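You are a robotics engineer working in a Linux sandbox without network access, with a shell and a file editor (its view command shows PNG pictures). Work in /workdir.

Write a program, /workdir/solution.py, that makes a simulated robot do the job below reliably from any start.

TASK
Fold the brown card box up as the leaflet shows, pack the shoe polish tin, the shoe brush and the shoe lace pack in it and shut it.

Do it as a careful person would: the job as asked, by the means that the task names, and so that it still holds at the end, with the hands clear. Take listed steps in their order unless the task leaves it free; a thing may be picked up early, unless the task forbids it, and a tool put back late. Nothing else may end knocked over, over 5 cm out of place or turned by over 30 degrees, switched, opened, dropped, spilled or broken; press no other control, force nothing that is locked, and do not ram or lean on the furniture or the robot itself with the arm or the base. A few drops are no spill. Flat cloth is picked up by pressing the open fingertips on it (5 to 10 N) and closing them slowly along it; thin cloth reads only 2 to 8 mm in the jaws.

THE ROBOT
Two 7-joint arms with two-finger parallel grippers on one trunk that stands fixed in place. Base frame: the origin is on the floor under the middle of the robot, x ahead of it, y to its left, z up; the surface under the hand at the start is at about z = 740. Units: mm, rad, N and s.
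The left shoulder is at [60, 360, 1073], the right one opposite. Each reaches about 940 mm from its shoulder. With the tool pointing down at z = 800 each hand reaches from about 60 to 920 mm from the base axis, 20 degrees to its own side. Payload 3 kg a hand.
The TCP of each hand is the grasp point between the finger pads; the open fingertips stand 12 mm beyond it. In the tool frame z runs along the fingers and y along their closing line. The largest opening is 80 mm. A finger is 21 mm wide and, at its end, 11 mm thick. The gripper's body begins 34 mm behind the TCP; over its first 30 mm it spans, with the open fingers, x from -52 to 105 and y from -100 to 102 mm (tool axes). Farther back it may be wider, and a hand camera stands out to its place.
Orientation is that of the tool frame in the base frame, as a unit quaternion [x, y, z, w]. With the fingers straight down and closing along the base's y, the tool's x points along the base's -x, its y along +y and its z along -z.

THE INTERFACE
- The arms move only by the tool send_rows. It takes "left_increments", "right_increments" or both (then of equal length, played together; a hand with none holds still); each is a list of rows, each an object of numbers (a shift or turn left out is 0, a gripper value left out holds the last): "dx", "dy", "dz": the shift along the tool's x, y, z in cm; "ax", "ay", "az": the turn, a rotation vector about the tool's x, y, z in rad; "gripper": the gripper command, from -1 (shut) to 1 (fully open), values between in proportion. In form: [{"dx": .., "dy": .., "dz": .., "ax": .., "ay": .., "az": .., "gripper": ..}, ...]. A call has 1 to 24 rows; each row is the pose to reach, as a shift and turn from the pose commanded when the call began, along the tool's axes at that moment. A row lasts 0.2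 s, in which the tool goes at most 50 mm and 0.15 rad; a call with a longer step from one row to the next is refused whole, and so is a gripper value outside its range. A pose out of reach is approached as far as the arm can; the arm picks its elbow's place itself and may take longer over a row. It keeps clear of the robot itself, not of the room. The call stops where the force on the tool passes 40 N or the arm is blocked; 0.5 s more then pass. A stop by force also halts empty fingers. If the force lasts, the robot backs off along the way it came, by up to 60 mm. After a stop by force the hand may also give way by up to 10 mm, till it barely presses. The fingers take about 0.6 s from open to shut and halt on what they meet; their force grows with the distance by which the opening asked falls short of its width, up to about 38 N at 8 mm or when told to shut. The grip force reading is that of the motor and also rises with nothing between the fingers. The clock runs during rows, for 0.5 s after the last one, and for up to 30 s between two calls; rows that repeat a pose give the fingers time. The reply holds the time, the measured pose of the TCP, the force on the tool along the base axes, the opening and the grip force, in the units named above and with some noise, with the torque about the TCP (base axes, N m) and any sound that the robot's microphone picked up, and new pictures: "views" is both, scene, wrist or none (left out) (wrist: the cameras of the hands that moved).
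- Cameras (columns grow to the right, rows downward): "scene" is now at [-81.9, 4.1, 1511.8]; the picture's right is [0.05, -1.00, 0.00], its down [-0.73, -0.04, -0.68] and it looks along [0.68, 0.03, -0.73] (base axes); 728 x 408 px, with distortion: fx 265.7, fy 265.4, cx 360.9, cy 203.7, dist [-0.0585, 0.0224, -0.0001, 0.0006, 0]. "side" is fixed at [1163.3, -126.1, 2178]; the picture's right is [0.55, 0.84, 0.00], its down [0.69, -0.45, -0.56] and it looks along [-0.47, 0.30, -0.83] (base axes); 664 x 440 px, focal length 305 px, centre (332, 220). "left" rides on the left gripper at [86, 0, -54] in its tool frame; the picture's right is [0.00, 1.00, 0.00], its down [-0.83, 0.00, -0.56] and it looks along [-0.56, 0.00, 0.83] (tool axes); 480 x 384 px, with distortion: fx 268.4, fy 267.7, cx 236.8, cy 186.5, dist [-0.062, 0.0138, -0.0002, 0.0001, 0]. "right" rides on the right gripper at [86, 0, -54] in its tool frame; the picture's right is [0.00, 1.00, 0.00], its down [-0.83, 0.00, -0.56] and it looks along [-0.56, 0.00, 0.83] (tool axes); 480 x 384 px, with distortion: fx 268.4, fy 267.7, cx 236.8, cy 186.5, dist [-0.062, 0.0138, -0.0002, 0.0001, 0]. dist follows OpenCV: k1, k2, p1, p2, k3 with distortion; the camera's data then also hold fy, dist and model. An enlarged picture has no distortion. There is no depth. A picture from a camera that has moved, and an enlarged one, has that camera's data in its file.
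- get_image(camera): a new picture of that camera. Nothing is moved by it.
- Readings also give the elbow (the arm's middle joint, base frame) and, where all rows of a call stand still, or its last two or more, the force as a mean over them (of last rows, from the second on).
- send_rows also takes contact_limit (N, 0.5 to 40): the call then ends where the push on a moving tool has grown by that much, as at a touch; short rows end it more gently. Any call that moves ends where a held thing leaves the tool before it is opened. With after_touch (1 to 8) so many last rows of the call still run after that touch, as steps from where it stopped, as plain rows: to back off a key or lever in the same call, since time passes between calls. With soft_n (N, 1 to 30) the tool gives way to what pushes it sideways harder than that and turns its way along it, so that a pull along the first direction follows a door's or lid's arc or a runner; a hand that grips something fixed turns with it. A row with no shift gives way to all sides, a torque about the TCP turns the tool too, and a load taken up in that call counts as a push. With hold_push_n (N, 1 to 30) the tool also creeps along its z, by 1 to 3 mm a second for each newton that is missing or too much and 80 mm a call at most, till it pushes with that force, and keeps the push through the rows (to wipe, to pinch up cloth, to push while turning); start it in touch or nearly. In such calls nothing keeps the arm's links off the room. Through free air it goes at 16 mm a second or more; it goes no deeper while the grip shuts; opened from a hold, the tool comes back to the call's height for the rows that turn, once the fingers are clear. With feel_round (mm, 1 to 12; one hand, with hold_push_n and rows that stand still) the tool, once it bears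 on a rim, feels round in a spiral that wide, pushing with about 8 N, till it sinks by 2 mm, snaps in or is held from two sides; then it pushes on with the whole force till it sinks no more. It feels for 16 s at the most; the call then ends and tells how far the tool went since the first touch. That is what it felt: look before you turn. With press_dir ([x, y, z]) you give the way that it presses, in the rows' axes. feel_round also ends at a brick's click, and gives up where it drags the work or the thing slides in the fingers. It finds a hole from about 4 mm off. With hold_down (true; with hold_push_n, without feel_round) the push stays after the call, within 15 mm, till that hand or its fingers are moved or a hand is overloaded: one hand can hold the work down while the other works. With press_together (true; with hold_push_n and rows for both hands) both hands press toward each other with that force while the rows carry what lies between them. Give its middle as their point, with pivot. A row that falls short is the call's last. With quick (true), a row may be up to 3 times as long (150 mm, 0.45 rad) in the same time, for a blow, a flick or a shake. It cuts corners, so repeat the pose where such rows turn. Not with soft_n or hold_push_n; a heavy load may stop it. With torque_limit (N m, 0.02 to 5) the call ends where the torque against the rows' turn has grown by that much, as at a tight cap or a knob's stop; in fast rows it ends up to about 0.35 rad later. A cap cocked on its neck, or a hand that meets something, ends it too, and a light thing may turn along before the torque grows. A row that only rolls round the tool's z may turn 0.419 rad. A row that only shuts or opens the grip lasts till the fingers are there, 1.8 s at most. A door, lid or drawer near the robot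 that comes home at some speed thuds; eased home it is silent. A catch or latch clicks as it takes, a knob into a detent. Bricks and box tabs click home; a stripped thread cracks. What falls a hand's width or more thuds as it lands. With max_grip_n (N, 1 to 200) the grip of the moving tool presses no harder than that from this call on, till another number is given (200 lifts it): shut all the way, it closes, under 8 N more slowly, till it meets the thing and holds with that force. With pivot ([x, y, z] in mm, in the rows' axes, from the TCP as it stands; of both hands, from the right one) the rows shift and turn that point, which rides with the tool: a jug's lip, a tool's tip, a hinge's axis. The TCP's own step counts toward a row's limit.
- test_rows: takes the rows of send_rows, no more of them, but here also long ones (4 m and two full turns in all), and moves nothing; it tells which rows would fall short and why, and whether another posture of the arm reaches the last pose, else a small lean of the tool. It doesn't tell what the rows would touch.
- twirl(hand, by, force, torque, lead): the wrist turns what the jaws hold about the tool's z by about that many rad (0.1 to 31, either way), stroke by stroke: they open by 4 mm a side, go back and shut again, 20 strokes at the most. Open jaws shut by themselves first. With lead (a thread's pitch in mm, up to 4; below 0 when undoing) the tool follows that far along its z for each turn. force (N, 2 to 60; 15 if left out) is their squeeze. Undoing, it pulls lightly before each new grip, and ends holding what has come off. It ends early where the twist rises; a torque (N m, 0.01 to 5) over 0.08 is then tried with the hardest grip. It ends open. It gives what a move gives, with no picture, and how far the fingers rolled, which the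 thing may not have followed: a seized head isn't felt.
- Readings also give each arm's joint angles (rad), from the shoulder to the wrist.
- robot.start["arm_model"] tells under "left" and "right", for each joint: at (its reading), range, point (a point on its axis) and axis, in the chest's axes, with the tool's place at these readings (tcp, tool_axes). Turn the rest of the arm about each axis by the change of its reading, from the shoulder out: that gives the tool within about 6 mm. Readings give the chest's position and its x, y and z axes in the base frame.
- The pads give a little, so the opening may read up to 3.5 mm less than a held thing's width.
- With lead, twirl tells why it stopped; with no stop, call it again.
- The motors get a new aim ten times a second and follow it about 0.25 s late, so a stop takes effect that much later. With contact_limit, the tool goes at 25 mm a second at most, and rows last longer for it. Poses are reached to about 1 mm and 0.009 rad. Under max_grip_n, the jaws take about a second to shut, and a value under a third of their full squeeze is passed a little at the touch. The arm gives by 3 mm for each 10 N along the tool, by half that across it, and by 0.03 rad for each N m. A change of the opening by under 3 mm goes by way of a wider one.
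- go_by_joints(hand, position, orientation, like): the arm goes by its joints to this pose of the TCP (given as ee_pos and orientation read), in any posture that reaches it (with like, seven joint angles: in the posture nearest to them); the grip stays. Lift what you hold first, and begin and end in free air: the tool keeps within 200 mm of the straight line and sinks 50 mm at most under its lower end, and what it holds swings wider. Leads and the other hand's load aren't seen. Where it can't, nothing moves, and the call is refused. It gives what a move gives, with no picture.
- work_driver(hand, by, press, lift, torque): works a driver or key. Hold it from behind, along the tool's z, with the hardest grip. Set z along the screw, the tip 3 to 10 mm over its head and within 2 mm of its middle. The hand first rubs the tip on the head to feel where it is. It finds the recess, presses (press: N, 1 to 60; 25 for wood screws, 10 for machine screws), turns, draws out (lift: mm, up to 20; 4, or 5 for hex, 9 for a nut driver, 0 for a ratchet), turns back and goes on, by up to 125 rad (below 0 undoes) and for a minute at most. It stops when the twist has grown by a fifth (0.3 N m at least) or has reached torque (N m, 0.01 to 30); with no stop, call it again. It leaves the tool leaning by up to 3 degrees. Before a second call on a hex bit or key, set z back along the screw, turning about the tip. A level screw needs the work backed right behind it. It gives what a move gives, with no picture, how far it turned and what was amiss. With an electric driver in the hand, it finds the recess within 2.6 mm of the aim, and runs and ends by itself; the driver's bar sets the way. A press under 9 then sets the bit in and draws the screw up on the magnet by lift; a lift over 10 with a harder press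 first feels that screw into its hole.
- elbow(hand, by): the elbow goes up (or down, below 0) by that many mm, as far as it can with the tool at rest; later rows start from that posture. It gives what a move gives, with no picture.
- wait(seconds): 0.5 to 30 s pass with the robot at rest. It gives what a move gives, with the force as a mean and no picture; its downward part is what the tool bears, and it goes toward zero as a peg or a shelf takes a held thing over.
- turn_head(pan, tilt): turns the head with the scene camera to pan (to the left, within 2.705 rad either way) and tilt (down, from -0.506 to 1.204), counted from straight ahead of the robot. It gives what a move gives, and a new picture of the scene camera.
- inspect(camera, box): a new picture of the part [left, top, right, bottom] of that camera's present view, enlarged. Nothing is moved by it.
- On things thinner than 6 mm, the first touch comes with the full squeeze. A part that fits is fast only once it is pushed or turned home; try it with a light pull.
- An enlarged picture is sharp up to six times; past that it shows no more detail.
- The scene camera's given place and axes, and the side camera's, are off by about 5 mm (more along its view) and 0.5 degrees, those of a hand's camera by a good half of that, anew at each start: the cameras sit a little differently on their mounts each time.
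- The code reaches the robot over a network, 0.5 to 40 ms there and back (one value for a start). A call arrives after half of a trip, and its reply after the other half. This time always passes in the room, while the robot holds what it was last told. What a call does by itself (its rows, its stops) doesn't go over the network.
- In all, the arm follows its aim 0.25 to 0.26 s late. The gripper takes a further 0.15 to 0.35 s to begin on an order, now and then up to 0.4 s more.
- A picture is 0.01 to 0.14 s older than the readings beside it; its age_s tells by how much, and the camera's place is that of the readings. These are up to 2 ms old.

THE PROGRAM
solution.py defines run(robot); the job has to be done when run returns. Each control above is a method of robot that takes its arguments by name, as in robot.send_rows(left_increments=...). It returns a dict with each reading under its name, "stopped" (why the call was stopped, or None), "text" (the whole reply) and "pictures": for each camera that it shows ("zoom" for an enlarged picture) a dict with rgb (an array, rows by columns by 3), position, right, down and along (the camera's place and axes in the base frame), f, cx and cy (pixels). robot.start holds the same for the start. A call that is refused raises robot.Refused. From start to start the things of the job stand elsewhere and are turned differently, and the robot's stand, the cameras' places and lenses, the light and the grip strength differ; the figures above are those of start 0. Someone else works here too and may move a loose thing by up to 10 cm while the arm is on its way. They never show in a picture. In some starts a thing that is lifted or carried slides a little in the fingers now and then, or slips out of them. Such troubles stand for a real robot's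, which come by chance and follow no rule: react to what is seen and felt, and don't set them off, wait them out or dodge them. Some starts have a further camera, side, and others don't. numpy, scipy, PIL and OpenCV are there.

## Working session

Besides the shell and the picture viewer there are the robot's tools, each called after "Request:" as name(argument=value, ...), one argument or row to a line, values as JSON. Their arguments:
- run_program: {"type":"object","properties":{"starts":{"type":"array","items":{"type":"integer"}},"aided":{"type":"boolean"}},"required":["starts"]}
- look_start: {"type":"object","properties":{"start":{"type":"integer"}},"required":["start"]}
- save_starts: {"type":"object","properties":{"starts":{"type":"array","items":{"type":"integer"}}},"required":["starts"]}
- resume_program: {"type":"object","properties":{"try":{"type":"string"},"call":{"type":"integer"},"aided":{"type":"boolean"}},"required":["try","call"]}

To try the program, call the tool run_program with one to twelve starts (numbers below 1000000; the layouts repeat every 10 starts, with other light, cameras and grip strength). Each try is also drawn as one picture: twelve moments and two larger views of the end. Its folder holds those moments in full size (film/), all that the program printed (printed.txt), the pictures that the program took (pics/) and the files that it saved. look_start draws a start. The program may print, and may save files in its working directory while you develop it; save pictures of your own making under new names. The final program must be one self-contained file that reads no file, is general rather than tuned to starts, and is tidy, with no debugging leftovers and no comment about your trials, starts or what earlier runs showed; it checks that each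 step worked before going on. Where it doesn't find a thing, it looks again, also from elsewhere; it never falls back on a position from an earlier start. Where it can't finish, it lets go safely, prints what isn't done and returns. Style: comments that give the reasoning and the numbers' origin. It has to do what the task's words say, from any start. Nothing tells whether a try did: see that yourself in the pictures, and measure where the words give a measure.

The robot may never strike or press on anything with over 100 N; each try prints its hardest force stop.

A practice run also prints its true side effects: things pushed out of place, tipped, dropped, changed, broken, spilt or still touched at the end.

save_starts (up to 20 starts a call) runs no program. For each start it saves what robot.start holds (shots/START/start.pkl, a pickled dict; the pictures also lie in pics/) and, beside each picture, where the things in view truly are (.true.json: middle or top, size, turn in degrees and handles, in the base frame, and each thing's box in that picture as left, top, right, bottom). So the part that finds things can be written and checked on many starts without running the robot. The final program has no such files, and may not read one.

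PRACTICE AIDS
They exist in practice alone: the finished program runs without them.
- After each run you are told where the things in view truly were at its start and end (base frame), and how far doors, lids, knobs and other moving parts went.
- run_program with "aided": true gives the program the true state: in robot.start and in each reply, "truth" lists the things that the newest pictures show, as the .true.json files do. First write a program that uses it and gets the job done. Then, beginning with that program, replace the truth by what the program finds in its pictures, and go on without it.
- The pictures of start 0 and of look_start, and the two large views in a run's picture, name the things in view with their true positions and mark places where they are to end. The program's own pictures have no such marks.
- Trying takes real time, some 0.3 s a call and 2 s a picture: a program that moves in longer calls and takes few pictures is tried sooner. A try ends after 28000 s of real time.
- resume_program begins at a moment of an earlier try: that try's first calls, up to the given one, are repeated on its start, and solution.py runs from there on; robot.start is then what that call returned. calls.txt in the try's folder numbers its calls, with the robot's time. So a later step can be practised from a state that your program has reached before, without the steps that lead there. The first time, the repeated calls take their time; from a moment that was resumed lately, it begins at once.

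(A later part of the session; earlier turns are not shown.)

Request:
run_program(
  starts=[30,31,32,33,34,35,37],
  aided=true,
)

```text
start 30: the program ran to its end; ended at 749 s after 296 calls; force stops 0; side effects: none; picture: runs/074_start30/film.png
truly, at the start (base frame, mm): brown card box middle [659.0, 35.0, 741.0], turned -127.0 degrees; shoe polish tin middle [605.0, 292.0, 749.0], turned -121.0 degrees; brown card box inside top [662.0, 33.0, 742.0], turned -127.0 degrees; shoe brush middle [641.0, -268.0, 751.0], turned -54.0 degrees; shoe lace pack middle [736.0, -251.0, 749.0], turned -92.0 degrees; brown card box right inner wall middle [561.0, -95.0, 741.0], turned to -0.0 degrees (shut 90.0, open 0.0); brown card box left front ear middle [660.0, 158.0, 741.0], turned to -0.0 degrees (shut 90.0, open 0.0); brown card box right wall top middle [578.0, -73.0, 741.0], turned to -0.0 degrees (shut 90.0, open 0.0); brown card box right back ear middle [658.0, -88.0, 741.0], turned to 0.0 degrees (shut 90.0, open 0.0); brown card box right outer wall middle [595.0, -50.0, 741.0], turned to -0.0 degrees (shut 90.0, open 0.0); brown card box front wall middle [600.0, 80.0, 741.0], turned to 0.0 degrees (shut 90.0, open 0.0); brown card box left outer wall middle [723.0, 121.0, 741.0], turned to -0.0 degrees (shut 90.0, open 0.0); brown card box left wall top middle [740.0, 144.0, 741.0], turned to -0.0 degrees (shut 90.0, open 0.0); brown card box right lid wing middle [723.0, -127.0, 741.0], turned to 0.0 degrees (shut 90.0, open 0.0); brown card box left inner wall middle [757.0, 166.0, 741.0], turned to -0.0 degrees (shut 90.0, open 0.0); brown card box right front ear middle [541.0, -1.0, 741.0], turned to -0.0 degrees (shut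 90.0, open 0.0)
truly, at the end (base frame, mm): brown card box middle [657.0, 26.0, 741.0], turned -91.0 degrees; shoe polish tin middle [667.0, 62.0, 751.0], turned -123.0 degrees; brown card box inside top [661.0, 26.0, 742.0], turned -91.0 degrees; shoe brush middle [662.0, -20.0, 753.0], turned 178.0 degrees; shoe lace pack middle [658.0, 16.0, 751.0], turned 178.0 degrees; brown card box left lid wing middle [661.0, 100.0, 820.0], turned to 86.6 degrees (shut 90.0, open 0.0); brown card box right lid wing middle [657.0, -47.0, 820.0], turned to 89.3 degrees (shut 90.0, open 0.0); brown card box left wall top middle [659.0, 105.0, 793.0], turned to 89.2 degrees (shut 90.0, open 0.0); brown card box right wall top middle [655.0, -52.0, 793.0], turned to 86.6 degrees (shut 90.0, open 0.0); brown card box left back ear middle [686.0, 104.0, 765.0], turned to 89.4 degrees (shut 90.0, open 0.0); brown card box left outer wall middle [659.0, 107.0, 767.0], turned to 89.5 degrees (shut 90.0, open 0.0); brown card box right back ear middle [682.0, -53.0, 765.0], turned to 89.4 degrees (shut 90.0, open 0.0); brown card box right outer wall middle [655.0, -55.0, 767.0], turned to 89.5 degrees (shut 90.0, open 0.0); brown card box left inner wall middle [659.0, 102.0, 768.0], turned to 90.0 degrees (shut 90.0, open 0.0); brown card box right inner wall middle [655.0, -50.0, 768.0], turned to 92.5 degrees (shut 90.0, open 0.0); brown card box left front ear middle [628.0, 106.0, 768.0], turned to 89.3 degrees (shut 90.0, open 0.0)
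truly, parts that move: brown card box right inner wall turns from 90 (shut) to 0 (open) degrees: -0 at the start, -0 to 114.9 on the way, 92.5 at the end; brown card box left front ear turns from 90 (shut) to 0 (open) degrees: -0 at the start, -3.5 to 156.2 on the way, 89.3 at the end; brown card box right wall top turns from 90 (shut) to 0 (open) degrees: -0 at the start, -0.5 to 88.3 on the way, 86.6 at the end; brown card box right back ear turns from 90 (shut) to 0 (open) degrees: 0 at the start, -1.1 to 154 on the way, 89.4 at the end; brown card box right outer wall turns from 90 (shut) to 0 (open) degrees: -0 at the start, -2.1 to 91 on the way, 89.5 at the end; brown card box front wall turns from 90 (shut) to 0 (open) degrees: 0 at the start, 0 to 139.3 on the way, 83.1 at the end; brown card box left outer wall turns from 90 (shut) to 0 (open) degrees: -0 at the start, -2.4 to 90.7 on the way, 89.5 at the end; brown card box left wall top turns from 90 (shut) to 0 (open) degrees: -0 at the start, -0.3 to 92 on the way, 89.2 at the end
mode 3
Stopped: the lid does not stay shut. Not done: fold in the right wing and the tuck flap, and shut the lid.

start 31: the program ran to its end; ended at 790 s after 308 calls; force stops 0; side effects: none; picture: runs/074_start31/film.png
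truly, at the start (base frame, mm): brown card box middle [640.0, 74.0, 741.0], turned -71.0 degrees; shoe polish tin middle [625.0, 293.0, 749.0], turned -71.0 degrees; brown card box inside top [644.0, 75.0, 742.0], turned -71.0 degrees; shoe brush middle [624.0, -272.0, 751.0], turned -96.0 degrees; shoe lace pack middle [733.0, -318.0, 749.0], turned -86.0 degrees; brown card box left outer wall middle [606.0, 175.0, 741.0], turned to -0.0 degrees (shut 90.0, open 0.0); brown card box left wall top middle [597.0, 202.0, 741.0], turned to -0.0 degrees (shut 90.0, open 0.0); brown card box left inner wall middle [588.0, 228.0, 741.0], turned to -0.0 degrees (shut 90.0, open 0.0); brown card box left front ear middle [540.0, 145.0, 741.0], turned to -0.0 degrees (shut 90.0, open 0.0); brown card box left back ear middle [678.0, 191.0, 741.0], turned to 0.0 degrees (shut 90.0, open 0.0); brown card box front wall middle [570.0, 50.0, 741.0], turned to 0.0 degrees (shut 90.0, open 0.0); brown card box back wall middle [711.0, 97.0, 741.0], turned to -0.0 degrees (shut 90.0, open 0.0); brown card box left lid wing middle [753.0, 208.0, 741.0], turned to 0.0 degrees (shut 90.0, open 0.0); brown card box right inner wall middle [692.0, -81.0, 741.0], turned to -0.0 degrees (shut 90.0, open 0.0); brown card box lid middle [781.0, 121.0, 741.0], turned to -0.0 degrees (shut 90.0, open 0.0); brown card box right wall top middle [684.0, -55.0, 741.0], turned to -0.0 degrees (shut 90.0, open 0.0)
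truly, at the end (base frame, mm): brown card box middle [682.0, -7.0, 741.0], turned -85.0 degrees; shoe polish tin middle [687.0, 32.0, 751.0], turned -79.0 degrees; brown card box inside top [686.0, -7.0, 742.0], turned -85.0 degrees; shoe brush middle [682.0, -54.0, 753.0], turned -176.0 degrees; shoe lace pack middle [685.0, -18.0, 751.0], turned -174.0 degrees; brown card box left wall top middle [676.0, 71.0, 793.0], turned to 89.1 degrees (shut 90.0, open 0.0); brown card box left lid wing middle [672.0, 65.0, 804.0], turned to 89.2 degrees (shut 90.0, open 0.0); brown card box right wall top middle [688.0, -86.0, 793.0], turned to 85.5 degrees (shut 90.0, open 0.0); brown card box right lid wing middle [684.0, -81.0, 804.0], turned to 87.8 degrees (shut 90.0, open 0.0); brown card box left outer wall middle [675.0, 73.0, 767.0], turned to 89.5 degrees (shut 90.0, open 0.0); brown card box left back ear middle [703.0, 73.0, 765.0], turned to 89.4 degrees (shut 90.0, open 0.0); brown card box left inner wall middle [676.0, 68.0, 768.0], turned to 90.1 degrees (shut 90.0, open 0.0); brown card box left front ear middle [646.0, 69.0, 767.0], turned to 89.4 degrees (shut 90.0, open 0.0); brown card box right outer wall middle [689.0, -88.0, 767.0], turned to 89.5 degrees (shut 90.0, open 0.0); brown card box right inner wall middle [688.0, -83.0, 768.0], turned to 93.7 degrees (shut 90.0, open 0.0); brown card box right back ear middle [715.0, -84.0, 765.0], turned to 89.4 degrees (shut 90.0, open 0.0)
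truly, parts that move: brown card box left outer wall turns from 90 (shut) to 0 (open) degrees: -0 at the start, -1.5 to 90.6 on the way, 89.5 at the end; brown card box left wall top turns from 90 (shut) to 0 (open) degrees: -0 at the start, -0.4 to 91.6 on the way, 89.1 at the end; brown card box left inner wall turns from 90 (shut) to 0 (open) degrees: -0 at the start, -0 to 108.2 on the way, 90.1 at the end; brown card box left front ear turns from 90 (shut) to 0 (open) degrees: -0 at the start, -2.5 to 154.9 on the way, 89.4 at the end; brown card box left back ear turns from 90 (shut) to 0 (open) degrees: 0 at the start, -3.9 to 153.2 on the way, 89.4 at the end; brown card box front wall turns from 90 (shut) to 0 (open) degrees: 0 at the start, 0 to 138.6 on the way, 85.9 at the end; brown card box back wall turns from 90 (shut) to 0 (open) degrees: -0 at the start, -0 to 91.5 on the way, 91.5 at the end; brown card box left lid wing turns from 90 (shut) to 0 (open) degrees: 0 at the start, -1.3 to 161.4 on the way, 89.2 at the end
mode 2
Stopped: the lid is not seen to be shut. Not done: fold in the right wing and the tuck flap, and shut the lid.

start 32: the program ran to its end; ended at 722 s after 286 calls; force stops 0; side effects: none; picture: runs/074_start32/film.png
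truly, at the start (base frame, mm): brown card box middle [638.0, 65.0, 741.0], turned -61.0 degrees; shoe polish tin middle [667.0, 319.0, 749.0], turned -68.0 degrees; brown card box inside top [642.0, 67.0, 742.0], turned -61.0 degrees; shoe brush middle [610.0, -318.0, 751.0], turned -91.0 degrees; shoe lace pack middle [732.0, -312.0, 749.0], turned -77.0 degrees; brown card box left inner wall middle [558.0, 207.0, 741.0], turned to -0.0 degrees (shut 90.0, open 0.0); brown card box left wall top middle [572.0, 183.0, 741.0], turned to -0.0 degrees (shut 90.0, open 0.0); brown card box left front ear middle [526.0, 116.0, 741.0], turned to -0.0 degrees (shut 90.0, open 0.0); brown card box left outer wall middle [586.0, 158.0, 741.0], turned to -0.0 degrees (shut 90.0, open 0.0); brown card box left back ear middle [653.0, 187.0, 741.0], turned to 0.0 degrees (shut 90.0, open 0.0); brown card box front wall middle [574.0, 29.0, 741.0], turned to 0.0 degrees (shut 90.0, open 0.0); brown card box left lid wing middle [723.0, 218.0, 741.0], turned to 0.0 degrees (shut 90.0, open 0.0); brown card box back wall middle [703.0, 102.0, 741.0], turned to -0.0 degrees (shut 90.0, open 0.0); brown card box lid middle [767.0, 138.0, 741.0], turned to -0.0 degrees (shut 90.0, open 0.0); brown card box right front ear middle [623.0, -57.0, 741.0], turned to -0.0 degrees (shut 90.0, open 0.0); brown card box right outer wall middle [691.0, -28.0, 741.0], turned to -0.0 degrees (shut 90.0, open 0.0)
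truly, at the end (base frame, mm): brown card box middle [619.0, 8.0, 741.0], turned -88.0 degrees; shoe polish tin middle [626.0, 46.0, 751.0], turned -70.0 degrees; brown card box inside top [623.0, 8.0, 742.0], turned -88.0 degrees; shoe brush middle [624.0, -37.0, 753.0], turned -178.0 degrees; shoe lace pack middle [616.0, -1.0, 751.0], turned -179.0 degrees; brown card box left wall top middle [617.0, 87.0, 793.0], turned to 89.4 degrees (shut 90.0, open 0.0); brown card box left lid wing middle [615.0, 81.0, 806.0], turned to 87.7 degrees (shut 90.0, open 0.0); brown card box right wall top middle [622.0, -71.0, 793.0], turned to 86.1 degrees (shut 90.0, open 0.0); brown card box right lid wing middle [620.0, -64.0, 806.0], turned to 90.4 degrees (shut 90.0, open 0.0); brown card box left back ear middle [645.0, 88.0, 765.0], turned to 89.4 degrees (shut 90.0, open 0.0); brown card box left outer wall middle [617.0, 89.0, 767.0], turned to 89.4 degrees (shut 90.0, open 0.0); brown card box right back ear middle [650.0, -70.0, 765.0], turned to 89.4 degrees (shut 90.0, open 0.0); brown card box left inner wall middle [617.0, 84.0, 768.0], turned to 89.8 degrees (shut 90.0, open 0.0); brown card box right outer wall middle [622.0, -73.0, 767.0], turned to 89.5 degrees (shut 90.0, open 0.0); brown card box right inner wall middle [622.0, -68.0, 768.0], turned to 93.1 degrees (shut 90.0, open 0.0); brown card box left front ear middle [587.0, 86.0, 767.0], turned to 89.4 degrees (shut 90.0, open 0.0)
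truly, parts that move: brown card box left inner wall turns from 90 (shut) to 0 (open) degrees: -0 at the start, -0 to 107.8 on the way, 89.8 at the end; brown card box left wall top turns from 90 (shut) to 0 (open) degrees: -0 at the start, -0.5 to 91.5 on the way, 89.4 at the end; brown card box left front ear turns from 90 (shut) to 0 (open) degrees: -0 at the start, -4.8 to 157.6 on the way, 89.4 at the end; brown card box left outer wall turns from 90 (shut) to 0 (open) degrees: -0 at the start, -2.7 to 91 on the way, 89.4 at the end; brown card box left back ear turns from 90 (shut) to 0 (open) degrees: 0 at the start, -4.2 to 153.6 on the way, 89.4 at the end; brown card box front wall turns from 90 (shut) to 0 (open) degrees: 0 at the start, 0 to 140 on the way, 85.5 at the end; brown card box left lid wing turns from 90 (shut) to 0 (open) degrees: 0 at the start, -1.3 to 163.4 on the way, 87.7 at the end; brown card box back wall turns from 90 (shut) to 0 (open) degrees: -0 at the start, -0 to 89.5 on the way, 89.5 at the end
mode 1
Stopped: the lid is not seen to be shut. Not done: fold in the right wing and the tuck flap, and shut the lid.

start 33: the program ran to its end; ended at 763 s after 301 calls; force stops 0; side effects: none; picture: runs/074_start33/film.png
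truly, at the start (base frame, mm): brown card box middle [647.0, 76.0, 741.0], turned -110.0 degrees; shoe polish tin middle [619.0, 326.0, 749.0], turned -111.0 degrees; brown card box inside top [651.0, 75.0, 742.0], turned -110.0 degrees; shoe brush middle [657.0, -292.0, 751.0], turned -103.0 degrees; shoe lace pack middle [726.0, -321.0, 749.0], turned -86.0 degrees; brown card box left front ear middle [612.0, 194.0, 741.0], turned to -0.0 degrees (shut 90.0, open 0.0); brown card box front wall middle [577.0, 101.0, 741.0], turned to 0.0 degrees (shut 90.0, open 0.0); brown card box left outer wall middle [683.0, 177.0, 741.0], turned to -0.0 degrees (shut 90.0, open 0.0); brown card box left wall top middle [692.0, 204.0, 741.0], turned to -0.0 degrees (shut 90.0, open 0.0); brown card box right front ear middle [545.0, 7.0, 741.0], turned to -0.0 degrees (shut 90.0, open 0.0); brown card box left inner wall middle [701.0, 230.0, 741.0], turned to -0.0 degrees (shut 90.0, open 0.0); brown card box right outer wall middle [611.0, -25.0, 741.0], turned to -0.0 degrees (shut 90.0, open 0.0); brown card box left back ear middle [749.0, 145.0, 741.0], turned to 0.0 degrees (shut 90.0, open 0.0); brown card box back wall middle [717.0, 51.0, 741.0], turned to -0.0 degrees (shut 90.0, open 0.0); brown card box right wall top middle [602.0, -51.0, 741.0], turned to -0.0 degrees (shut 90.0, open 0.0); brown card box right inner wall middle [592.0, -77.0, 741.0], turned to -0.0 degrees (shut 90.0, open 0.0)
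truly, at the end (base frame, mm): brown card box middle [680.0, 0.0, 741.0], turned -91.0 degrees; shoe polish tin middle [680.0, 40.0, 751.0], turned -121.0 degrees; brown card box inside top [684.0, 0.0, 742.0], turned -91.0 degrees; shoe brush middle [680.0, -46.0, 753.0], turned -180.0 degrees; shoe lace pack middle [681.0, -8.0, 751.0], turned 179.0 degrees; brown card box left wall top middle [681.0, 79.0, 793.0], turned to 88.5 degrees (shut 90.0, open 0.0); brown card box left lid wing middle [677.0, 73.0, 804.0], turned to 87.8 degrees (shut 90.0, open 0.0); brown card box right wall top middle [679.0, -79.0, 793.0], turned to 87.5 degrees (shut 90.0, open 0.0); brown card box right lid wing middle [675.0, -72.0, 804.0], turned to 90.8 degrees (shut 90.0, open 0.0); brown card box left outer wall middle [681.0, 81.0, 767.0], turned to 89.5 degrees (shut 90.0, open 0.0); brown card box left back ear middle [708.0, 78.0, 765.0], turned to 89.4 degrees (shut 90.0, open 0.0); brown card box left inner wall middle [681.0, 76.0, 768.0], turned to 90.7 degrees (shut 90.0, open 0.0); brown card box right outer wall middle [679.0, -81.0, 767.0], turned to 89.5 degrees (shut 90.0, open 0.0); brown card box left front ear middle [651.0, 79.0, 767.0], turned to 89.4 degrees (shut 90.0, open 0.0); brown card box right back ear middle [706.0, -79.0, 765.0], turned to 89.4 degrees (shut 90.0, open 0.0); brown card box right inner wall middle [679.0, -76.0, 768.0], turned to 91.6 degrees (shut 90.0, open 0.0)
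truly, parts that move: brown card box left front ear turns from 90 (shut) to 0 (open) degrees: -0 at the start, -4.6 to 156.1 on the way, 89.4 at the end; brown card box front wall turns from 90 (shut) to 0 (open) degrees: 0 at the start, 0 to 139.9 on the way, 85.6 at the end; brown card box left outer wall turns from 90 (shut) to 0 (open) degrees: -0 at the start, -2.1 to 90.8 on the way, 89.5 at the end; brown card box left wall top turns from 90 (shut) to 0 (open) degrees: -0 at the start, -0.2 to 92.7 on the way, 88.5 at the end; brown card box right front ear turns from 90 (shut) to 0 (open) degrees: -0 at the start, -4.6 to 156.2 on the way, 89.4 at the end; brown card box left inner wall turns from 90 (shut) to 0 (open) degrees: -0 at the start, -0 to 108.2 on the way, 90.7 at the end; brown card box right outer wall turns from 90 (shut) to 0 (open) degrees: -0 at the start, -2 to 90.9 on the way, 89.5 at the end; brown card box left back ear turns from 90 (shut) to 0 (open) degrees: 0 at the start, -4.5 to 153.1 on the way, 89.4 at the end
mode 3
Stopped: the lid is not seen to be shut. Not done: fold in the right wing and the tuck flap, and shut the lid.

start 34: the program ran to its end; ended at 723 s after 299 calls; force stops 0; side effects: none; picture: runs/074_start34/film.png
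truly, at the start (base frame, mm): brown card box middle [645.0, 62.0, 741.0], turned -66.0 degrees; shoe polish tin middle [640.0, 306.0, 749.0], turned -111.0 degrees; brown card box inside top [649.0, 63.0, 742.0], turned -66.0 degrees; shoe brush middle [627.0, -278.0, 751.0], turned -88.0 degrees; shoe lace pack middle [725.0, -288.0, 749.0], turned -90.0 degrees; brown card box left inner wall middle [580.0, 211.0, 741.0], turned to -0.0 degrees (shut 90.0, open 0.0); brown card box left wall top middle [591.0, 186.0, 741.0], turned to -0.0 degrees (shut 90.0, open 0.0); brown card box left back ear middle [672.0, 182.0, 741.0], turned to 0.0 degrees (shut 90.0, open 0.0); brown card box left outer wall middle [602.0, 160.0, 741.0], turned to -0.0 degrees (shut 90.0, open 0.0); brown card box left lid wing middle [745.0, 205.0, 741.0], turned to 0.0 degrees (shut 90.0, open 0.0); brown card box left front ear middle [538.0, 123.0, 741.0], turned to -0.0 degrees (shut 90.0, open 0.0); brown card box back wall middle [713.0, 91.0, 741.0], turned to -0.0 degrees (shut 90.0, open 0.0); brown card box lid middle [780.0, 121.0, 741.0], turned to -0.0 degrees (shut 90.0, open 0.0); brown card box front wall middle [577.0, 32.0, 741.0], turned to 0.0 degrees (shut 90.0, open 0.0); brown card box tuck flap middle [845.0, 149.0, 741.0], turned to -0.0 degrees (shut 90.0, open 0.0); brown card box right back ear middle [751.0, 0.0, 741.0], turned to 0.0 degrees (shut 90.0, open 0.0)
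truly, at the end (base frame, mm): brown card box middle [602.0, 26.0, 741.0], turned -88.0 degrees; shoe polish tin middle [606.0, 64.0, 751.0], turned -115.0 degrees; brown card box inside top [606.0, 26.0, 742.0], turned -88.0 degrees; shoe brush middle [609.0, -19.0, 753.0], turned -176.0 degrees; shoe lace pack middle [611.0, 18.0, 751.0], turned -179.0 degrees; brown card box right wall top middle [604.0, -53.0, 793.0], turned to 87.1 degrees (shut 90.0, open 0.0); brown card box right back ear middle [631.0, -52.0, 765.0], turned to 89.4 degrees (shut 90.0, open 0.0); brown card box right outer wall middle [604.0, -55.0, 767.0], turned to 89.5 degrees (shut 90.0, open 0.0); brown card box right inner wall middle [604.0, -50.0, 768.0], turned to 92.1 degrees (shut 90.0, open 0.0); brown card box right lid wing middle [603.0, -47.0, 772.0], turned to 88.8 degrees (shut 90.0, open 0.0); brown card box left wall top middle [599.0, 104.0, 793.0], turned to 90.7 degrees (shut 90.0, open 0.0); brown card box right front ear middle [575.0, -54.0, 767.0], turned to 89.4 degrees (shut 90.0, open 0.0); brown card box left front ear middle [569.0, 103.0, 767.0], turned to 89.4 degrees (shut 90.0, open 0.0); brown card box left outer wall middle [599.0, 107.0, 767.0], turned to 89.5 degrees (shut 90.0, open 0.0); brown card box left lid wing middle [599.0, 98.0, 772.0], turned to 88.8 degrees (shut 90.0, open 0.0); brown card box left inner wall middle [599.0, 102.0, 768.0], turned to 88.5 degrees (shut 90.0, open 0.0)
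truly, parts that move: brown card box left inner wall turns from 90 (shut) to 0 (open) degrees: -0 at the start, -0 to 107.1 on the way, 88.5 at the end; brown card box left wall top turns from 90 (shut) to 0 (open) degrees: -0 at the start, -0.5 to 92.1 on the way, 90.7 at the end; brown card box left back ear turns from 90 (shut) to 0 (open) degrees: 0 at the start, -3.9 to 156.1 on the way, 89.4 at the end; brown card box left outer wall turns from 90 (shut) to 0 (open) degrees: -0 at the start, -2.5 to 90.8 on the way, 89.5 at the end; brown card box left lid wing turns from 90 (shut) to 0 (open) degrees: 0 at the start, -1.3 to 162.7 on the way, 88.8 at the end; brown card box left front ear turns from 90 (shut) to 0 (open) degrees: -0 at the start, -3.5 to 156.6 on the way, 89.4 at the end; brown card box back wall turns from 90 (shut) to 0 (open) degrees: -0 at the start, -0 to 91.5 on the way, 91.5 at the end; brown card box lid turns from 90 (shut) to 0 (open) degrees: -0 at the start, -1.6 to 91 on the way, 91 at the end
mode 1
The box is folded, packed and shut.

start 35: the program ran to its end; ended at 784 s after 309 calls; force stops 0; side effects: none; picture: runs/074_start35/film.png
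truly, at the start (base frame, mm): brown card box middle [631.0, -54.0, 741.0], turned -103.0 degrees; shoe polish tin middle [666.0, 297.0, 749.0], turned -101.0 degrees; brown card box inside top [635.0, -55.0, 742.0], turned -103.0 degrees; shoe brush middle [619.0, -309.0, 751.0], turned -75.0 degrees; shoe lace pack middle [727.0, -329.0, 749.0], turned -82.0 degrees; brown card box left inner wall middle [668.0, 105.0, 741.0], turned to -0.0 degrees (shut 90.0, open 0.0); brown card box left wall top middle [662.0, 78.0, 741.0], turned to -0.0 degrees (shut 90.0, open 0.0); brown card box left outer wall middle [655.0, 50.0, 741.0], turned to -0.0 degrees (shut 90.0, open 0.0); brown card box left front ear middle [583.0, 59.0, 741.0], turned to -0.0 degrees (shut 90.0, open 0.0); brown card box left back ear middle [724.0, 26.0, 741.0], turned to 0.0 degrees (shut 90.0, open 0.0); brown card box left lid wing middle [797.0, 1.0, 741.0], turned to 0.0 degrees (shut 90.0, open 0.0); brown card box front wall middle [559.0, -37.0, 741.0], turned to 0.0 degrees (shut 90.0, open 0.0); brown card box back wall middle [703.0, -71.0, 741.0], turned to -0.0 degrees (shut 90.0, open 0.0); brown card box right inner wall middle [594.0, -212.0, 741.0], turned to -0.0 degrees (shut 90.0, open 0.0); brown card box right front ear middle [537.0, -134.0, 741.0], turned to -0.0 degrees (shut 90.0, open 0.0); brown card box right wall top middle [600.0, -185.0, 741.0], turned to -0.0 degrees (shut 90.0, open 0.0)
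truly, at the end (base frame, mm): brown card box middle [668.0, -7.0, 741.0], turned -90.0 degrees; shoe polish tin middle [666.0, 32.0, 751.0], turned -99.0 degrees; brown card box inside top [672.0, -7.0, 742.0], turned -90.0 degrees; shoe brush middle [673.0, -53.0, 753.0], turned -177.0 degrees; shoe lace pack middle [670.0, -18.0, 751.0], turned -180.0 degrees; brown card box left wall top middle [668.0, 72.0, 793.0], turned to 90.1 degrees (shut 90.0, open 0.0); brown card box left lid wing middle [664.0, 66.0, 805.0], turned to 88.4 degrees (shut 90.0, open 0.0); brown card box right wall top middle [669.0, -85.0, 793.0], turned to 86.8 degrees (shut 90.0, open 0.0); brown card box left outer wall middle [668.0, 74.0, 767.0], turned to 89.5 degrees (shut 90.0, open 0.0); brown card box right lid wing middle [665.0, -79.0, 805.0], turned to 90.0 degrees (shut 90.0, open 0.0); brown card box left back ear middle [695.0, 72.0, 765.0], turned to 89.4 degrees (shut 90.0, open 0.0); brown card box left inner wall middle [668.0, 69.0, 768.0], turned to 89.1 degrees (shut 90.0, open 0.0); brown card box left front ear middle [638.0, 72.0, 767.0], turned to 89.4 degrees (shut 90.0, open 0.0); brown card box right outer wall middle [669.0, -88.0, 767.0], turned to 89.5 degrees (shut 90.0, open 0.0); brown card box right inner wall middle [669.0, -83.0, 768.0], turned to 92.4 degrees (shut 90.0, open 0.0); brown card box right back ear middle [696.0, -85.0, 765.0], turned to 89.4 degrees (shut 90.0, open 0.0)
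truly, parts that move: brown card box left inner wall turns from 90 (shut) to 0 (open) degrees: -0 at the start, -0 to 106.6 on the way, 89.1 at the end; brown card box left wall top turns from 90 (shut) to 0 (open) degrees: -0 at the start, -0.5 to 92.3 on the way, 90.1 at the end; brown card box left outer wall turns from 90 (shut) to 0 (open) degrees: -0 at the start, -2 to 90.6 on the way, 89.5 at the end; brown card box left front ear turns from 90 (shut) to 0 (open) degrees: -0 at the start, -3.8 to 156.1 on the way, 89.4 at the end; brown card box left back ear turns from 90 (shut) to 0 (open) degrees: 0 at the start, -3.9 to 153.6 on the way, 89.4 at the end; brown card box left lid wing turns from 90 (shut) to 0 (open) degrees: 0 at the start, -1.3 to 163.2 on the way, 88.4 at the end; brown card box front wall turns from 90 (shut) to 0 (open) degrees: 0 at the start, 0 to 139.4 on the way, 86.3 at the end; brown card box back wall turns from 90 (shut) to 0 (open) degrees: -0 at the start, -0 to 91.5 on the way, 91.5 at the end
mode 2
Stopped: the lid is not seen to be shut. Not done: fold in the right wing and the tuck flap, and shut the lid.

start 37: the program ran to its end; ended at 729 s after 286 calls; force stops 0; side effects: none; picture: runs/074_start37/film.png
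truly, at the start (base frame, mm): brown card box middle [633.0, -49.0, 741.0], turned -105.0 degrees; shoe polish tin middle [669.0, 330.0, 749.0], turned -91.0 degrees; brown card box inside top [637.0, -50.0, 742.0], turned -105.0 degrees; shoe brush middle [623.0, -312.0, 751.0], turned -101.0 degrees; shoe lace pack middle [736.0, -328.0, 749.0], turned -91.0 degrees; brown card box right inner wall middle [592.0, -206.0, 741.0], turned to -0.0 degrees (shut 90.0, open 0.0); brown card box left front ear middle [588.0, 66.0, 741.0], turned to -0.0 degrees (shut 90.0, open 0.0); brown card box left inner wall middle [674.0, 109.0, 741.0], turned to -0.0 degrees (shut 90.0, open 0.0); brown card box right wall top middle [599.0, -180.0, 741.0], turned to -0.0 degrees (shut 90.0, open 0.0); brown card box left wall top middle [667.0, 82.0, 741.0], turned to -0.0 degrees (shut 90.0, open 0.0); brown card box left outer wall middle [660.0, 55.0, 741.0], turned to -0.0 degrees (shut 90.0, open 0.0); brown card box right outer wall middle [606.0, -152.0, 741.0], turned to -0.0 degrees (shut 90.0, open 0.0); brown card box right front ear middle [538.0, -126.0, 741.0], turned to -0.0 degrees (shut 90.0, open 0.0); brown card box right back ear middle [679.0, -163.0, 741.0], turned to 0.0 degrees (shut 90.0, open 0.0); brown card box front wall middle [561.0, -30.0, 741.0], turned to 0.0 degrees (shut 90.0, open 0.0); brown card box left back ear middle [729.0, 29.0, 741.0], turned to 0.0 degrees (shut 90.0, open 0.0)
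truly, at the end (base frame, mm): brown card box middle [642.0, 13.0, 741.0], turned -89.0 degrees; shoe polish tin middle [645.0, 52.0, 751.0], turned -98.0 degrees; brown card box inside top [646.0, 13.0, 742.0], turned -89.0 degrees; shoe brush middle [644.0, -31.0, 753.0], turned -179.0 degrees; shoe lace pack middle [640.0, 6.0, 751.0], turned -179.0 degrees; brown card box left wall top middle [641.0, 92.0, 793.0], turned to 89.4 degrees (shut 90.0, open 0.0); brown card box left lid wing middle [640.0, 86.0, 805.0], turned to 87.7 degrees (shut 90.0, open 0.0); brown card box right wall top middle [643.0, -66.0, 793.0], turned to 86.8 degrees (shut 90.0, open 0.0); brown card box right lid wing middle [642.0, -59.0, 805.0], turned to 90.5 degrees (shut 90.0, open 0.0); brown card box left back ear middle [670.0, 92.0, 766.0], turned to 89.4 degrees (shut 90.0, open 0.0); brown card box left outer wall middle [641.0, 94.0, 767.0], turned to 89.4 degrees (shut 90.0, open 0.0); brown card box right back ear middle [671.0, -65.0, 766.0], turned to 89.4 degrees (shut 90.0, open 0.0); brown card box right outer wall middle [643.0, -68.0, 767.0], turned to 89.4 degrees (shut 90.0, open 0.0); brown card box left inner wall middle [641.0, 89.0, 768.0], turned to 89.8 degrees (shut 90.0, open 0.0); brown card box right inner wall middle [643.0, -63.0, 768.0], turned to 92.4 degrees (shut 90.0, open 0.0); brown card box left front ear middle [611.0, 92.0, 768.0], turned to 89.3 degrees (shut 90.0, open 0.0)
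truly, parts that move: brown card box right inner wall turns from 90 (shut) to 0 (open) degrees: -0 at the start, -0 to 109.4 on the way, 92.4 at the end; brown card box left front ear turns from 90 (shut) to 0 (open) degrees: -0 at the start, -2 to 156.6 on the way, 89.3 at the end; brown card box left inner wall turns from 90 (shut) to 0 (open) degrees: -0 at the start, -0 to 107.3 on the way, 89.8 at the end; brown card box right wall top turns from 90 (shut) to 0 (open) degrees: -0 at the start, -0.3 to 88.5 on the way, 86.8 at the end; brown card box left wall top turns from 90 (shut) to 0 (open) degrees: -0 at the start, -0.5 to 91.4 on the way, 89.4 at the end; brown card box left outer wall turns from 90 (shut) to 0 (open) degrees: -0 at the start, -2.3 to 90.7 on the way, 89.4 at the end; brown card box right outer wall turns from 90 (shut) to 0 (open) degrees: -0 at the start, -2.6 to 90.8 on the way, 89.4 at the end; brown card box right front ear turns from 90 (shut) to 0 (open) degrees: -0 at the start, -2 to 155 on the way, 89.3 at the end
mode 3
Stopped: the lid is not seen to be shut. Not done: fold in the right wing and the tuck flap, and shut the lid.
```

```bash
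cd /workdir; cat dev/v2/r_lid.py; ls runs | tail -20
```

```text
# ------------------------------------------------------------------------------------------------------------- lid

OPEN = 84  # the lid and the back wall stand at this angle once the side walls are in
HINGE = np.array([54.0, 53.2])  # (u, h) of the lid's crease then: the back wall's 52.5 mm at that angle


def on_lid(box, hand, along, pad, v, yaw, lean, gap):
    """A pose in the open lid's axes: along it from its crease, with the front pad this far before it."""
    s = SIDE[hand]
    upright = box.pose(HINGE[0] - pad + gap / 2, v * s, HINGE[1] + along, yaw * s, (0, -lean * s), gap)
    return box.turned(hand, upright, (HINGE[0], 0, HINGE[1]), [0, 90 - OPEN, 0])


def at_wing(box, hand, along, pad, out, gap=80):
    """From the side, astride the wing, with the fingertips this far out from its crease."""
    return on_lid(box, hand, along, pad, 73 + out, 90, 76, gap)


def at_tuck(box, hand, pad, out, gap):
    """From above, astride the tuck flap, with the fingertips this far above its crease."""
    return on_lid(box, hand, 95 + out, pad, 0, -90, 0, gap)


def way_to_wing(box, hand):
    s = SIDE[hand]
    return [station(box, hand), box.pose(-45, 230 * s, 120, 90 * s, (0, -30 * s), 80), at_wing(box, hand, 60, -22, 92)]


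def way_to_tuck(box, hand):
    s = SIDE[hand]
    return [station(box, hand), box.pose(-45, 210 * s, 170, gap=50), box.pose(0, 160 * s, 215, -90 * s, gap=50),
            at_tuck(box, hand, 25, 65, 50)]


def fold_wing(arms, box, hand, along, gap):
    """While the other hand holds the tuck flap, the front finger pushes the wing round its crease, and the jaws then
    shut to this gap on wing and lid: at 150 to 165 degrees, for a wing that rests square and finds its own way in."""
    at, holder = partial(at_wing, box, hand), OTHER[hand]
    arms.move(**{holder: way_to_tuck(box, holder), hand: way_to_wing(box, hand)})
    arms.move(20, **{holder: at_tuck(box, holder, 25, 15, 50)})
    arms.grip(holder, 0)
    arms.move(20, **{hand: at(60, -20, 29)})
    arms.move(8, **{hand: [at(60, 2, 28), at(60, 16, 20), at(60, 24, 6), at(along, 24, -9), at(along, 20, -19)]})
    arms.move(5, **{hand: [at(along, 20, -19, 28)] + [at(along, gap - 1, -19, gap)] * 4})


def leave_wing(arms, box, hand, along):
    at = partial(at_wing, box, hand)
    arms.move(5, **{hand: [at(along, 50, -19)] * 3})
    arms.move(25, **{hand: [at(60, 50, 20), at(60, 30, 92)]})


def turn_left_wing_in(arms, box):
    fold_wing(arms, box, 'left', 60, 8.5)
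    leave_wing(arms, box, 'left', 60)
    arms.grip('right', 50)
    arms.move(right=way_to_tuck(box, 'right')[::-1], left=way_to_wing(box, 'left')[::-1])
    # Seen from outside, the folded wing is card before card. From inside it stands out against the table.
    arms.visit(left=box.pose(-45, 25, 170, gap=80))


def fold_left_wing(arms, box):
    return achieve(arms, clear_sides(arms, box), turn_left_wing_in, {'left wing': 90}, 76, ['back'])


# The tuck flap clears the front wall only if it is bent by over 100 degrees, and it holds the lid shut only by its
# spring against that wall. So it is not overbent to stay, but kept at about 118 degrees between the jaws, which stand
# this far apart with one pad on the flap and the other on the lid, until its edge is behind the wall.
WEDGE = 37.0
# The rear pad's way as the lid comes down: the lid's angle, u of its crease (the back wall comes upright first),
# the pad's distance along the lid and behind it, the hand's forward lean and its opening. The hand turns less than
# the lid, which keeps its front finger 6 mm over the wall. With the flap's edge 10 mm behind the wall the jaws open,
# so that it springs against the wall and comes down clear of the things; the rear finger takes the lid home.
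CARRY = np.array([(84, 54, 89, 6, -6, WEDGE), (105, 49.3, 70, 2.8, -9, WEDGE), (115, 47, 61, 1, -6, WEDGE),
                  (122, 47, 56.5, 1, 0, WEDGE), (146, 47, 56, 1, 22, WEDGE), (157, 47, 56, 1, 20, WEDGE),
                  (160, 47, 57, 1, 8, 55), (170, 47, 58, 1, 3, 55), (180, 47, 58, 1, -10, 55)])
# The same for a lid that has sprung open again. The open hand pushes it to 140 degrees; then, by these leans and
# openings, its front fingertip follows the arc of the flap, 33 to 36 mm from the crease, till it is wedged anew.
PUSH = ((84, 54, 150, 0, -12, 80), (84, 54, 88, 10, -12, 80), (105, 48, 84, 2, -16, 80), (122, 47, 72, 1, -20, 80),
        (140, 47, 56, 1, -24, 80))
CATCH = ((-22, 70), (-15, 64), (-8, 58), (-1, 52), (5, 47), (11, 42), (16.5, WEDGE))


def break_tuck(arms, box):
    """The left hand breaks the flap's crease by turning its pinch, and lets go."""
    at = partial(at_tuck, box, 'left')
    u, h = HINGE + 95 * ray(OPEN)

    def bent(pose, angle):
        return box.turned('left', pose, (u, 0, h), [0, -angle, 0])
    arms.move(10, left=[bent(at(0, 15, 0), angle) for angle in (20, 40, 65, 65, 65, 65, 38)])
    arms.grip('left', 20)
    arms.move(left=bent(at(10, 55, 20), 35))


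def wedge_tuck(arms, box):
    """The left hand's front finger takes the flap round, and the jaws close in. Then the right hand can let go."""
    at = partial(at_tuck, box, 'left')
    arms.move(left=at(14, 58, 60))
    arms.move(6, left=[at(16, 36, 60), at(20, 22, 60), at(28, 8, 60), at(31, -6, 60)])
    arms.move(3, left=at(31, -6, WEDGE))
    leave_wing(arms, box, 'right', 40)


def rear_pad(box, angle, hinge, along, behind, lean, gap):
    u, h = [hinge, HINGE[1]] + along * ray(angle) + behind * ray(angle - 90) - gap / 2 * ray(lean)
    return box.pose(u, 0, h, -90, (lean, 0), gap)


def carrying(box, *angles):
    return [rear_pad(box, *(np.interp(angle, CARRY[:, 0], column) for column in CARRY.T)) for angle in angles]


def carry_lid(arms, step, way, **options):
    """The flap may slide in the jaws on the way, so a stop for that is no reason to give up."""
    if not (arms.attempt(step, left=way, **options)
            or arms.lost_hold() and arms.attempt(step, left=way[-1], **options)):
        raise Stopped('the lid meets something on its way down')


def side_view(arms, box, hand='right'):
    """From the side the lid's angle shows well, and the other hand hides nothing."""
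    return arms.visit(**{hand: at_wing(box, hand, 60, 30, 92)})


def recentred(box, views, angles):
    """Nothing holds the box now, and the jaws may have slid it along u. Gives the box shifted by as much, at the
    left hand's place; its yaw stays, since the hand must not twist on the lid."""
    found, share = locate(views, box.bent(angles))
    slid = box.local(found.point(HINGE[0], found.local(box.point(HINGE[0], 0))[1]))[0] - HINGE[0]
    return Box(box.point(slid if share > LIKELY else 0, 0), box.yaw, box.angles)


def check_flaps(arms, box):
    """The tuck flap shows from the side, and a wing that is still out from the front, where it stands against the
    table. The left hand allows no view from inside, so a folded wing may read as little as 55 degrees."""
    flaps, way = {'right wing': 89, 'tuck': 100}, way_to_wing(box, 'right')
    front = arms.visit(right=way[::-1] + [box.pose(-45, -200, 160)])
    side = arms.visit(right=way)
    box = recentred(box, side, flaps)
    found, share = locate(front + side, box.bent(flaps), list(flaps))
    if share > CLEAR and min(map(found.angle, flaps)) < 40:
        raise Failure('the right wing or the tuck flap does not stay folded')
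    return box.bent({'right wing': 89})


def tip_lid(arms, box):
    """Takes the wedged lid to 140 degrees. The box would sooner slide than bend at that new crease, so at first the
    right hand's shut fingers stand 2 mm before its front wall."""
    def stop(u, v, h):
        return box.pose(u, v, h, -110, (20, 56))
    near = [way_to_wing(box, 'right')[-1], stop(-75, -140, 60), stop(-75, -70, 31)]
    arms.move(20, right=near)
    arms.move(5, right=stop(-65, -64, 28))
    carry_lid(arms, 6, carrying(box, 95, 105, 115))
    arms.move(20, right=near[::-1])
    carry_lid(arms, 6, carrying(box, 122, 131, 140))
    return box


def catch_lid(arms, box):
    """Takes a lid that has sprung open to 140 degrees, and wedges its flap there."""
    above, *way = (rear_pad(box, *row) for row in PUSH)
    arms.move(left=way_to_tuck(box, 'left')[:-1] + [above])
    carry_lid(arms, 8, way)
    box = recentred(box, side_view(arms, box), {'back': 90, 'lid': 50, 'tuck': 65})
    carry_lid(arms, 10, [rear_pad(box, *PUSH[-1][:4], *jaws) for jaws in CATCH for _ in range(3)])
    return box


def lower_lid(arms, box):
    """Takes the wedged lid down from 140 degrees, presses it home with 5 N and holds it while its crease sets."""
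    box = recentred(box, side_view(arms, box), {'back': 90, 'lid': 52, 'tuck': 118})
    carry_lid(arms, 6, carrying(box, 146))
    # The flap's edge passes the wall's top at about 152 degrees. If it lands on the wall, it is not forced.
    carry_lid(arms, 4, carrying(box, 157), contact_limit=5)
    carry_lid(arms, 4, carrying(box, 160) * 4)
    arms.attempt(4, contact_limit=12, left=carrying(box, 170, 180))
    for _ in range(6):
        arms.move(1, left=[arms.raised('left', -2)] * 6)
        if arms.force('left')[2] > 5:
            break
    arms.wait(4)
    arms.move(4, left=arms.raised('left', 40))


def leave_lid(arms, box):
    """Opens wide and rises over the reach of a lid that springs up, before the hand goes aside."""
    arms.grip('left', 80)
    arms.move(12, left=rear_pad(box, *PUSH[0]))
    arms.move(left=way_to_tuck(box, 'left')[-2::-1])


def look_at_lid(arms, box):
    """Looks from the right, and in doubt from the left too. The walls' tops have nearly the outline of a shut lid,
    so of the fits to a shut and to open lids that one counts which best covers the card's colour."""
    views = []
    for hand in ('right', 'left'):
        if hand == 'left':
            arms.move(left=way_to_wing(box, 'left'))
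        views += side_view(arms, box, hand)
        fits = [locate(views, box.bent({'back': 90, 'lid': lid, 'tuck': tuck}), ['lid'])
                for lid, tuck in ((90, 88), (45, 68), (15, 64))]
        found, share = max(fits, key=lambda fit: sum(np.sum(view.silhouette(fit[0]) * view.votes()) for view in views))
        if share > CLEAR:
            return found
    raise Failure('the lid is not seen to be shut')


def shut_lid(arms, box):
    """The right hand keeps its wing pinched, which holds the lid, while the left one folds the tuck flap."""
    fold_wing(arms, box, 'right', 40, 13)
    break_tuck(arms, box)
    wedge_tuck(arms, box)
    box = check_flaps(arms, box)
    for begin in (tip_lid, catch_lid, catch_lid):
        try:
            lower_lid(arms, begin(arms, box))
        except Stopped:
            arms.move(15, right=way_out(arms, 'right'))
        leave_lid(arms, box)
        box = look_at_lid(arms, box)
        if box.angle('lid') > 80:  # a shut lid is bent by about 90 degrees
            return box
    raise Failure('the lid does not stay shut')


# --------------------------------------------------------------------------------------------------------- the job

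def start_folding(arms, _):
    return fold_front(arms, *survey(arms))


STEPS = [('fold up the front wall', start_folding), ('fold up the back wall', fold_back),
         ('turn the four ears in', fold_ears), ('raise and roll in the side walls', fold_sides),
         *[('pack the ' + name, partial(pack, name=name)) for name in THINGS],
         ('fold in the left wing', fold_left_wing),
         ('fold in the right wing and the tuck flap, and shut the lid', shut_lid)]


def let_go(arms):
    """Sets down what a hand still carries, and takes the hands off the card, one after the other."""
    for hand in SIDE:
        try:
            if arms.aim[hand].gap == 0 and arms.gap(hand) > 12:
                arms.attempt(5, contact_limit=5, **{hand: arms.raised(hand, TABLE + 8 - arms.aim[hand].tip[2])})
            arms.attempt(15, max_grip_n=200, **{hand: way_out(arms, hand)})
        except arms.robot.Refused as refusal:
            print('The %s hand cannot withdraw: %s' % (hand, refusal))


def run(robot):
    arms, box = Arms(robot), None
    for number, (_, step) in enumerate(STEPS):
        try:
            box = step(arms, box)
        except (Failure, robot.Refused) as trouble:
            let_go(arms)
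            print('Stopped: %s. Not done: %s.' % (trouble, '; '.join(task for task, _ in STEPS[number:])))
            return
    print('The box is folded, packed and shut.')
067_start112
067_start117
068_start107
069_start102
070_start112
071_start0
072_start110
072_start111
072_start113
072_start114
072_start115
072_start116
073_start116
074_start30
074_start31
074_start32
074_start33
074_start34
074_start35
074_start37
```

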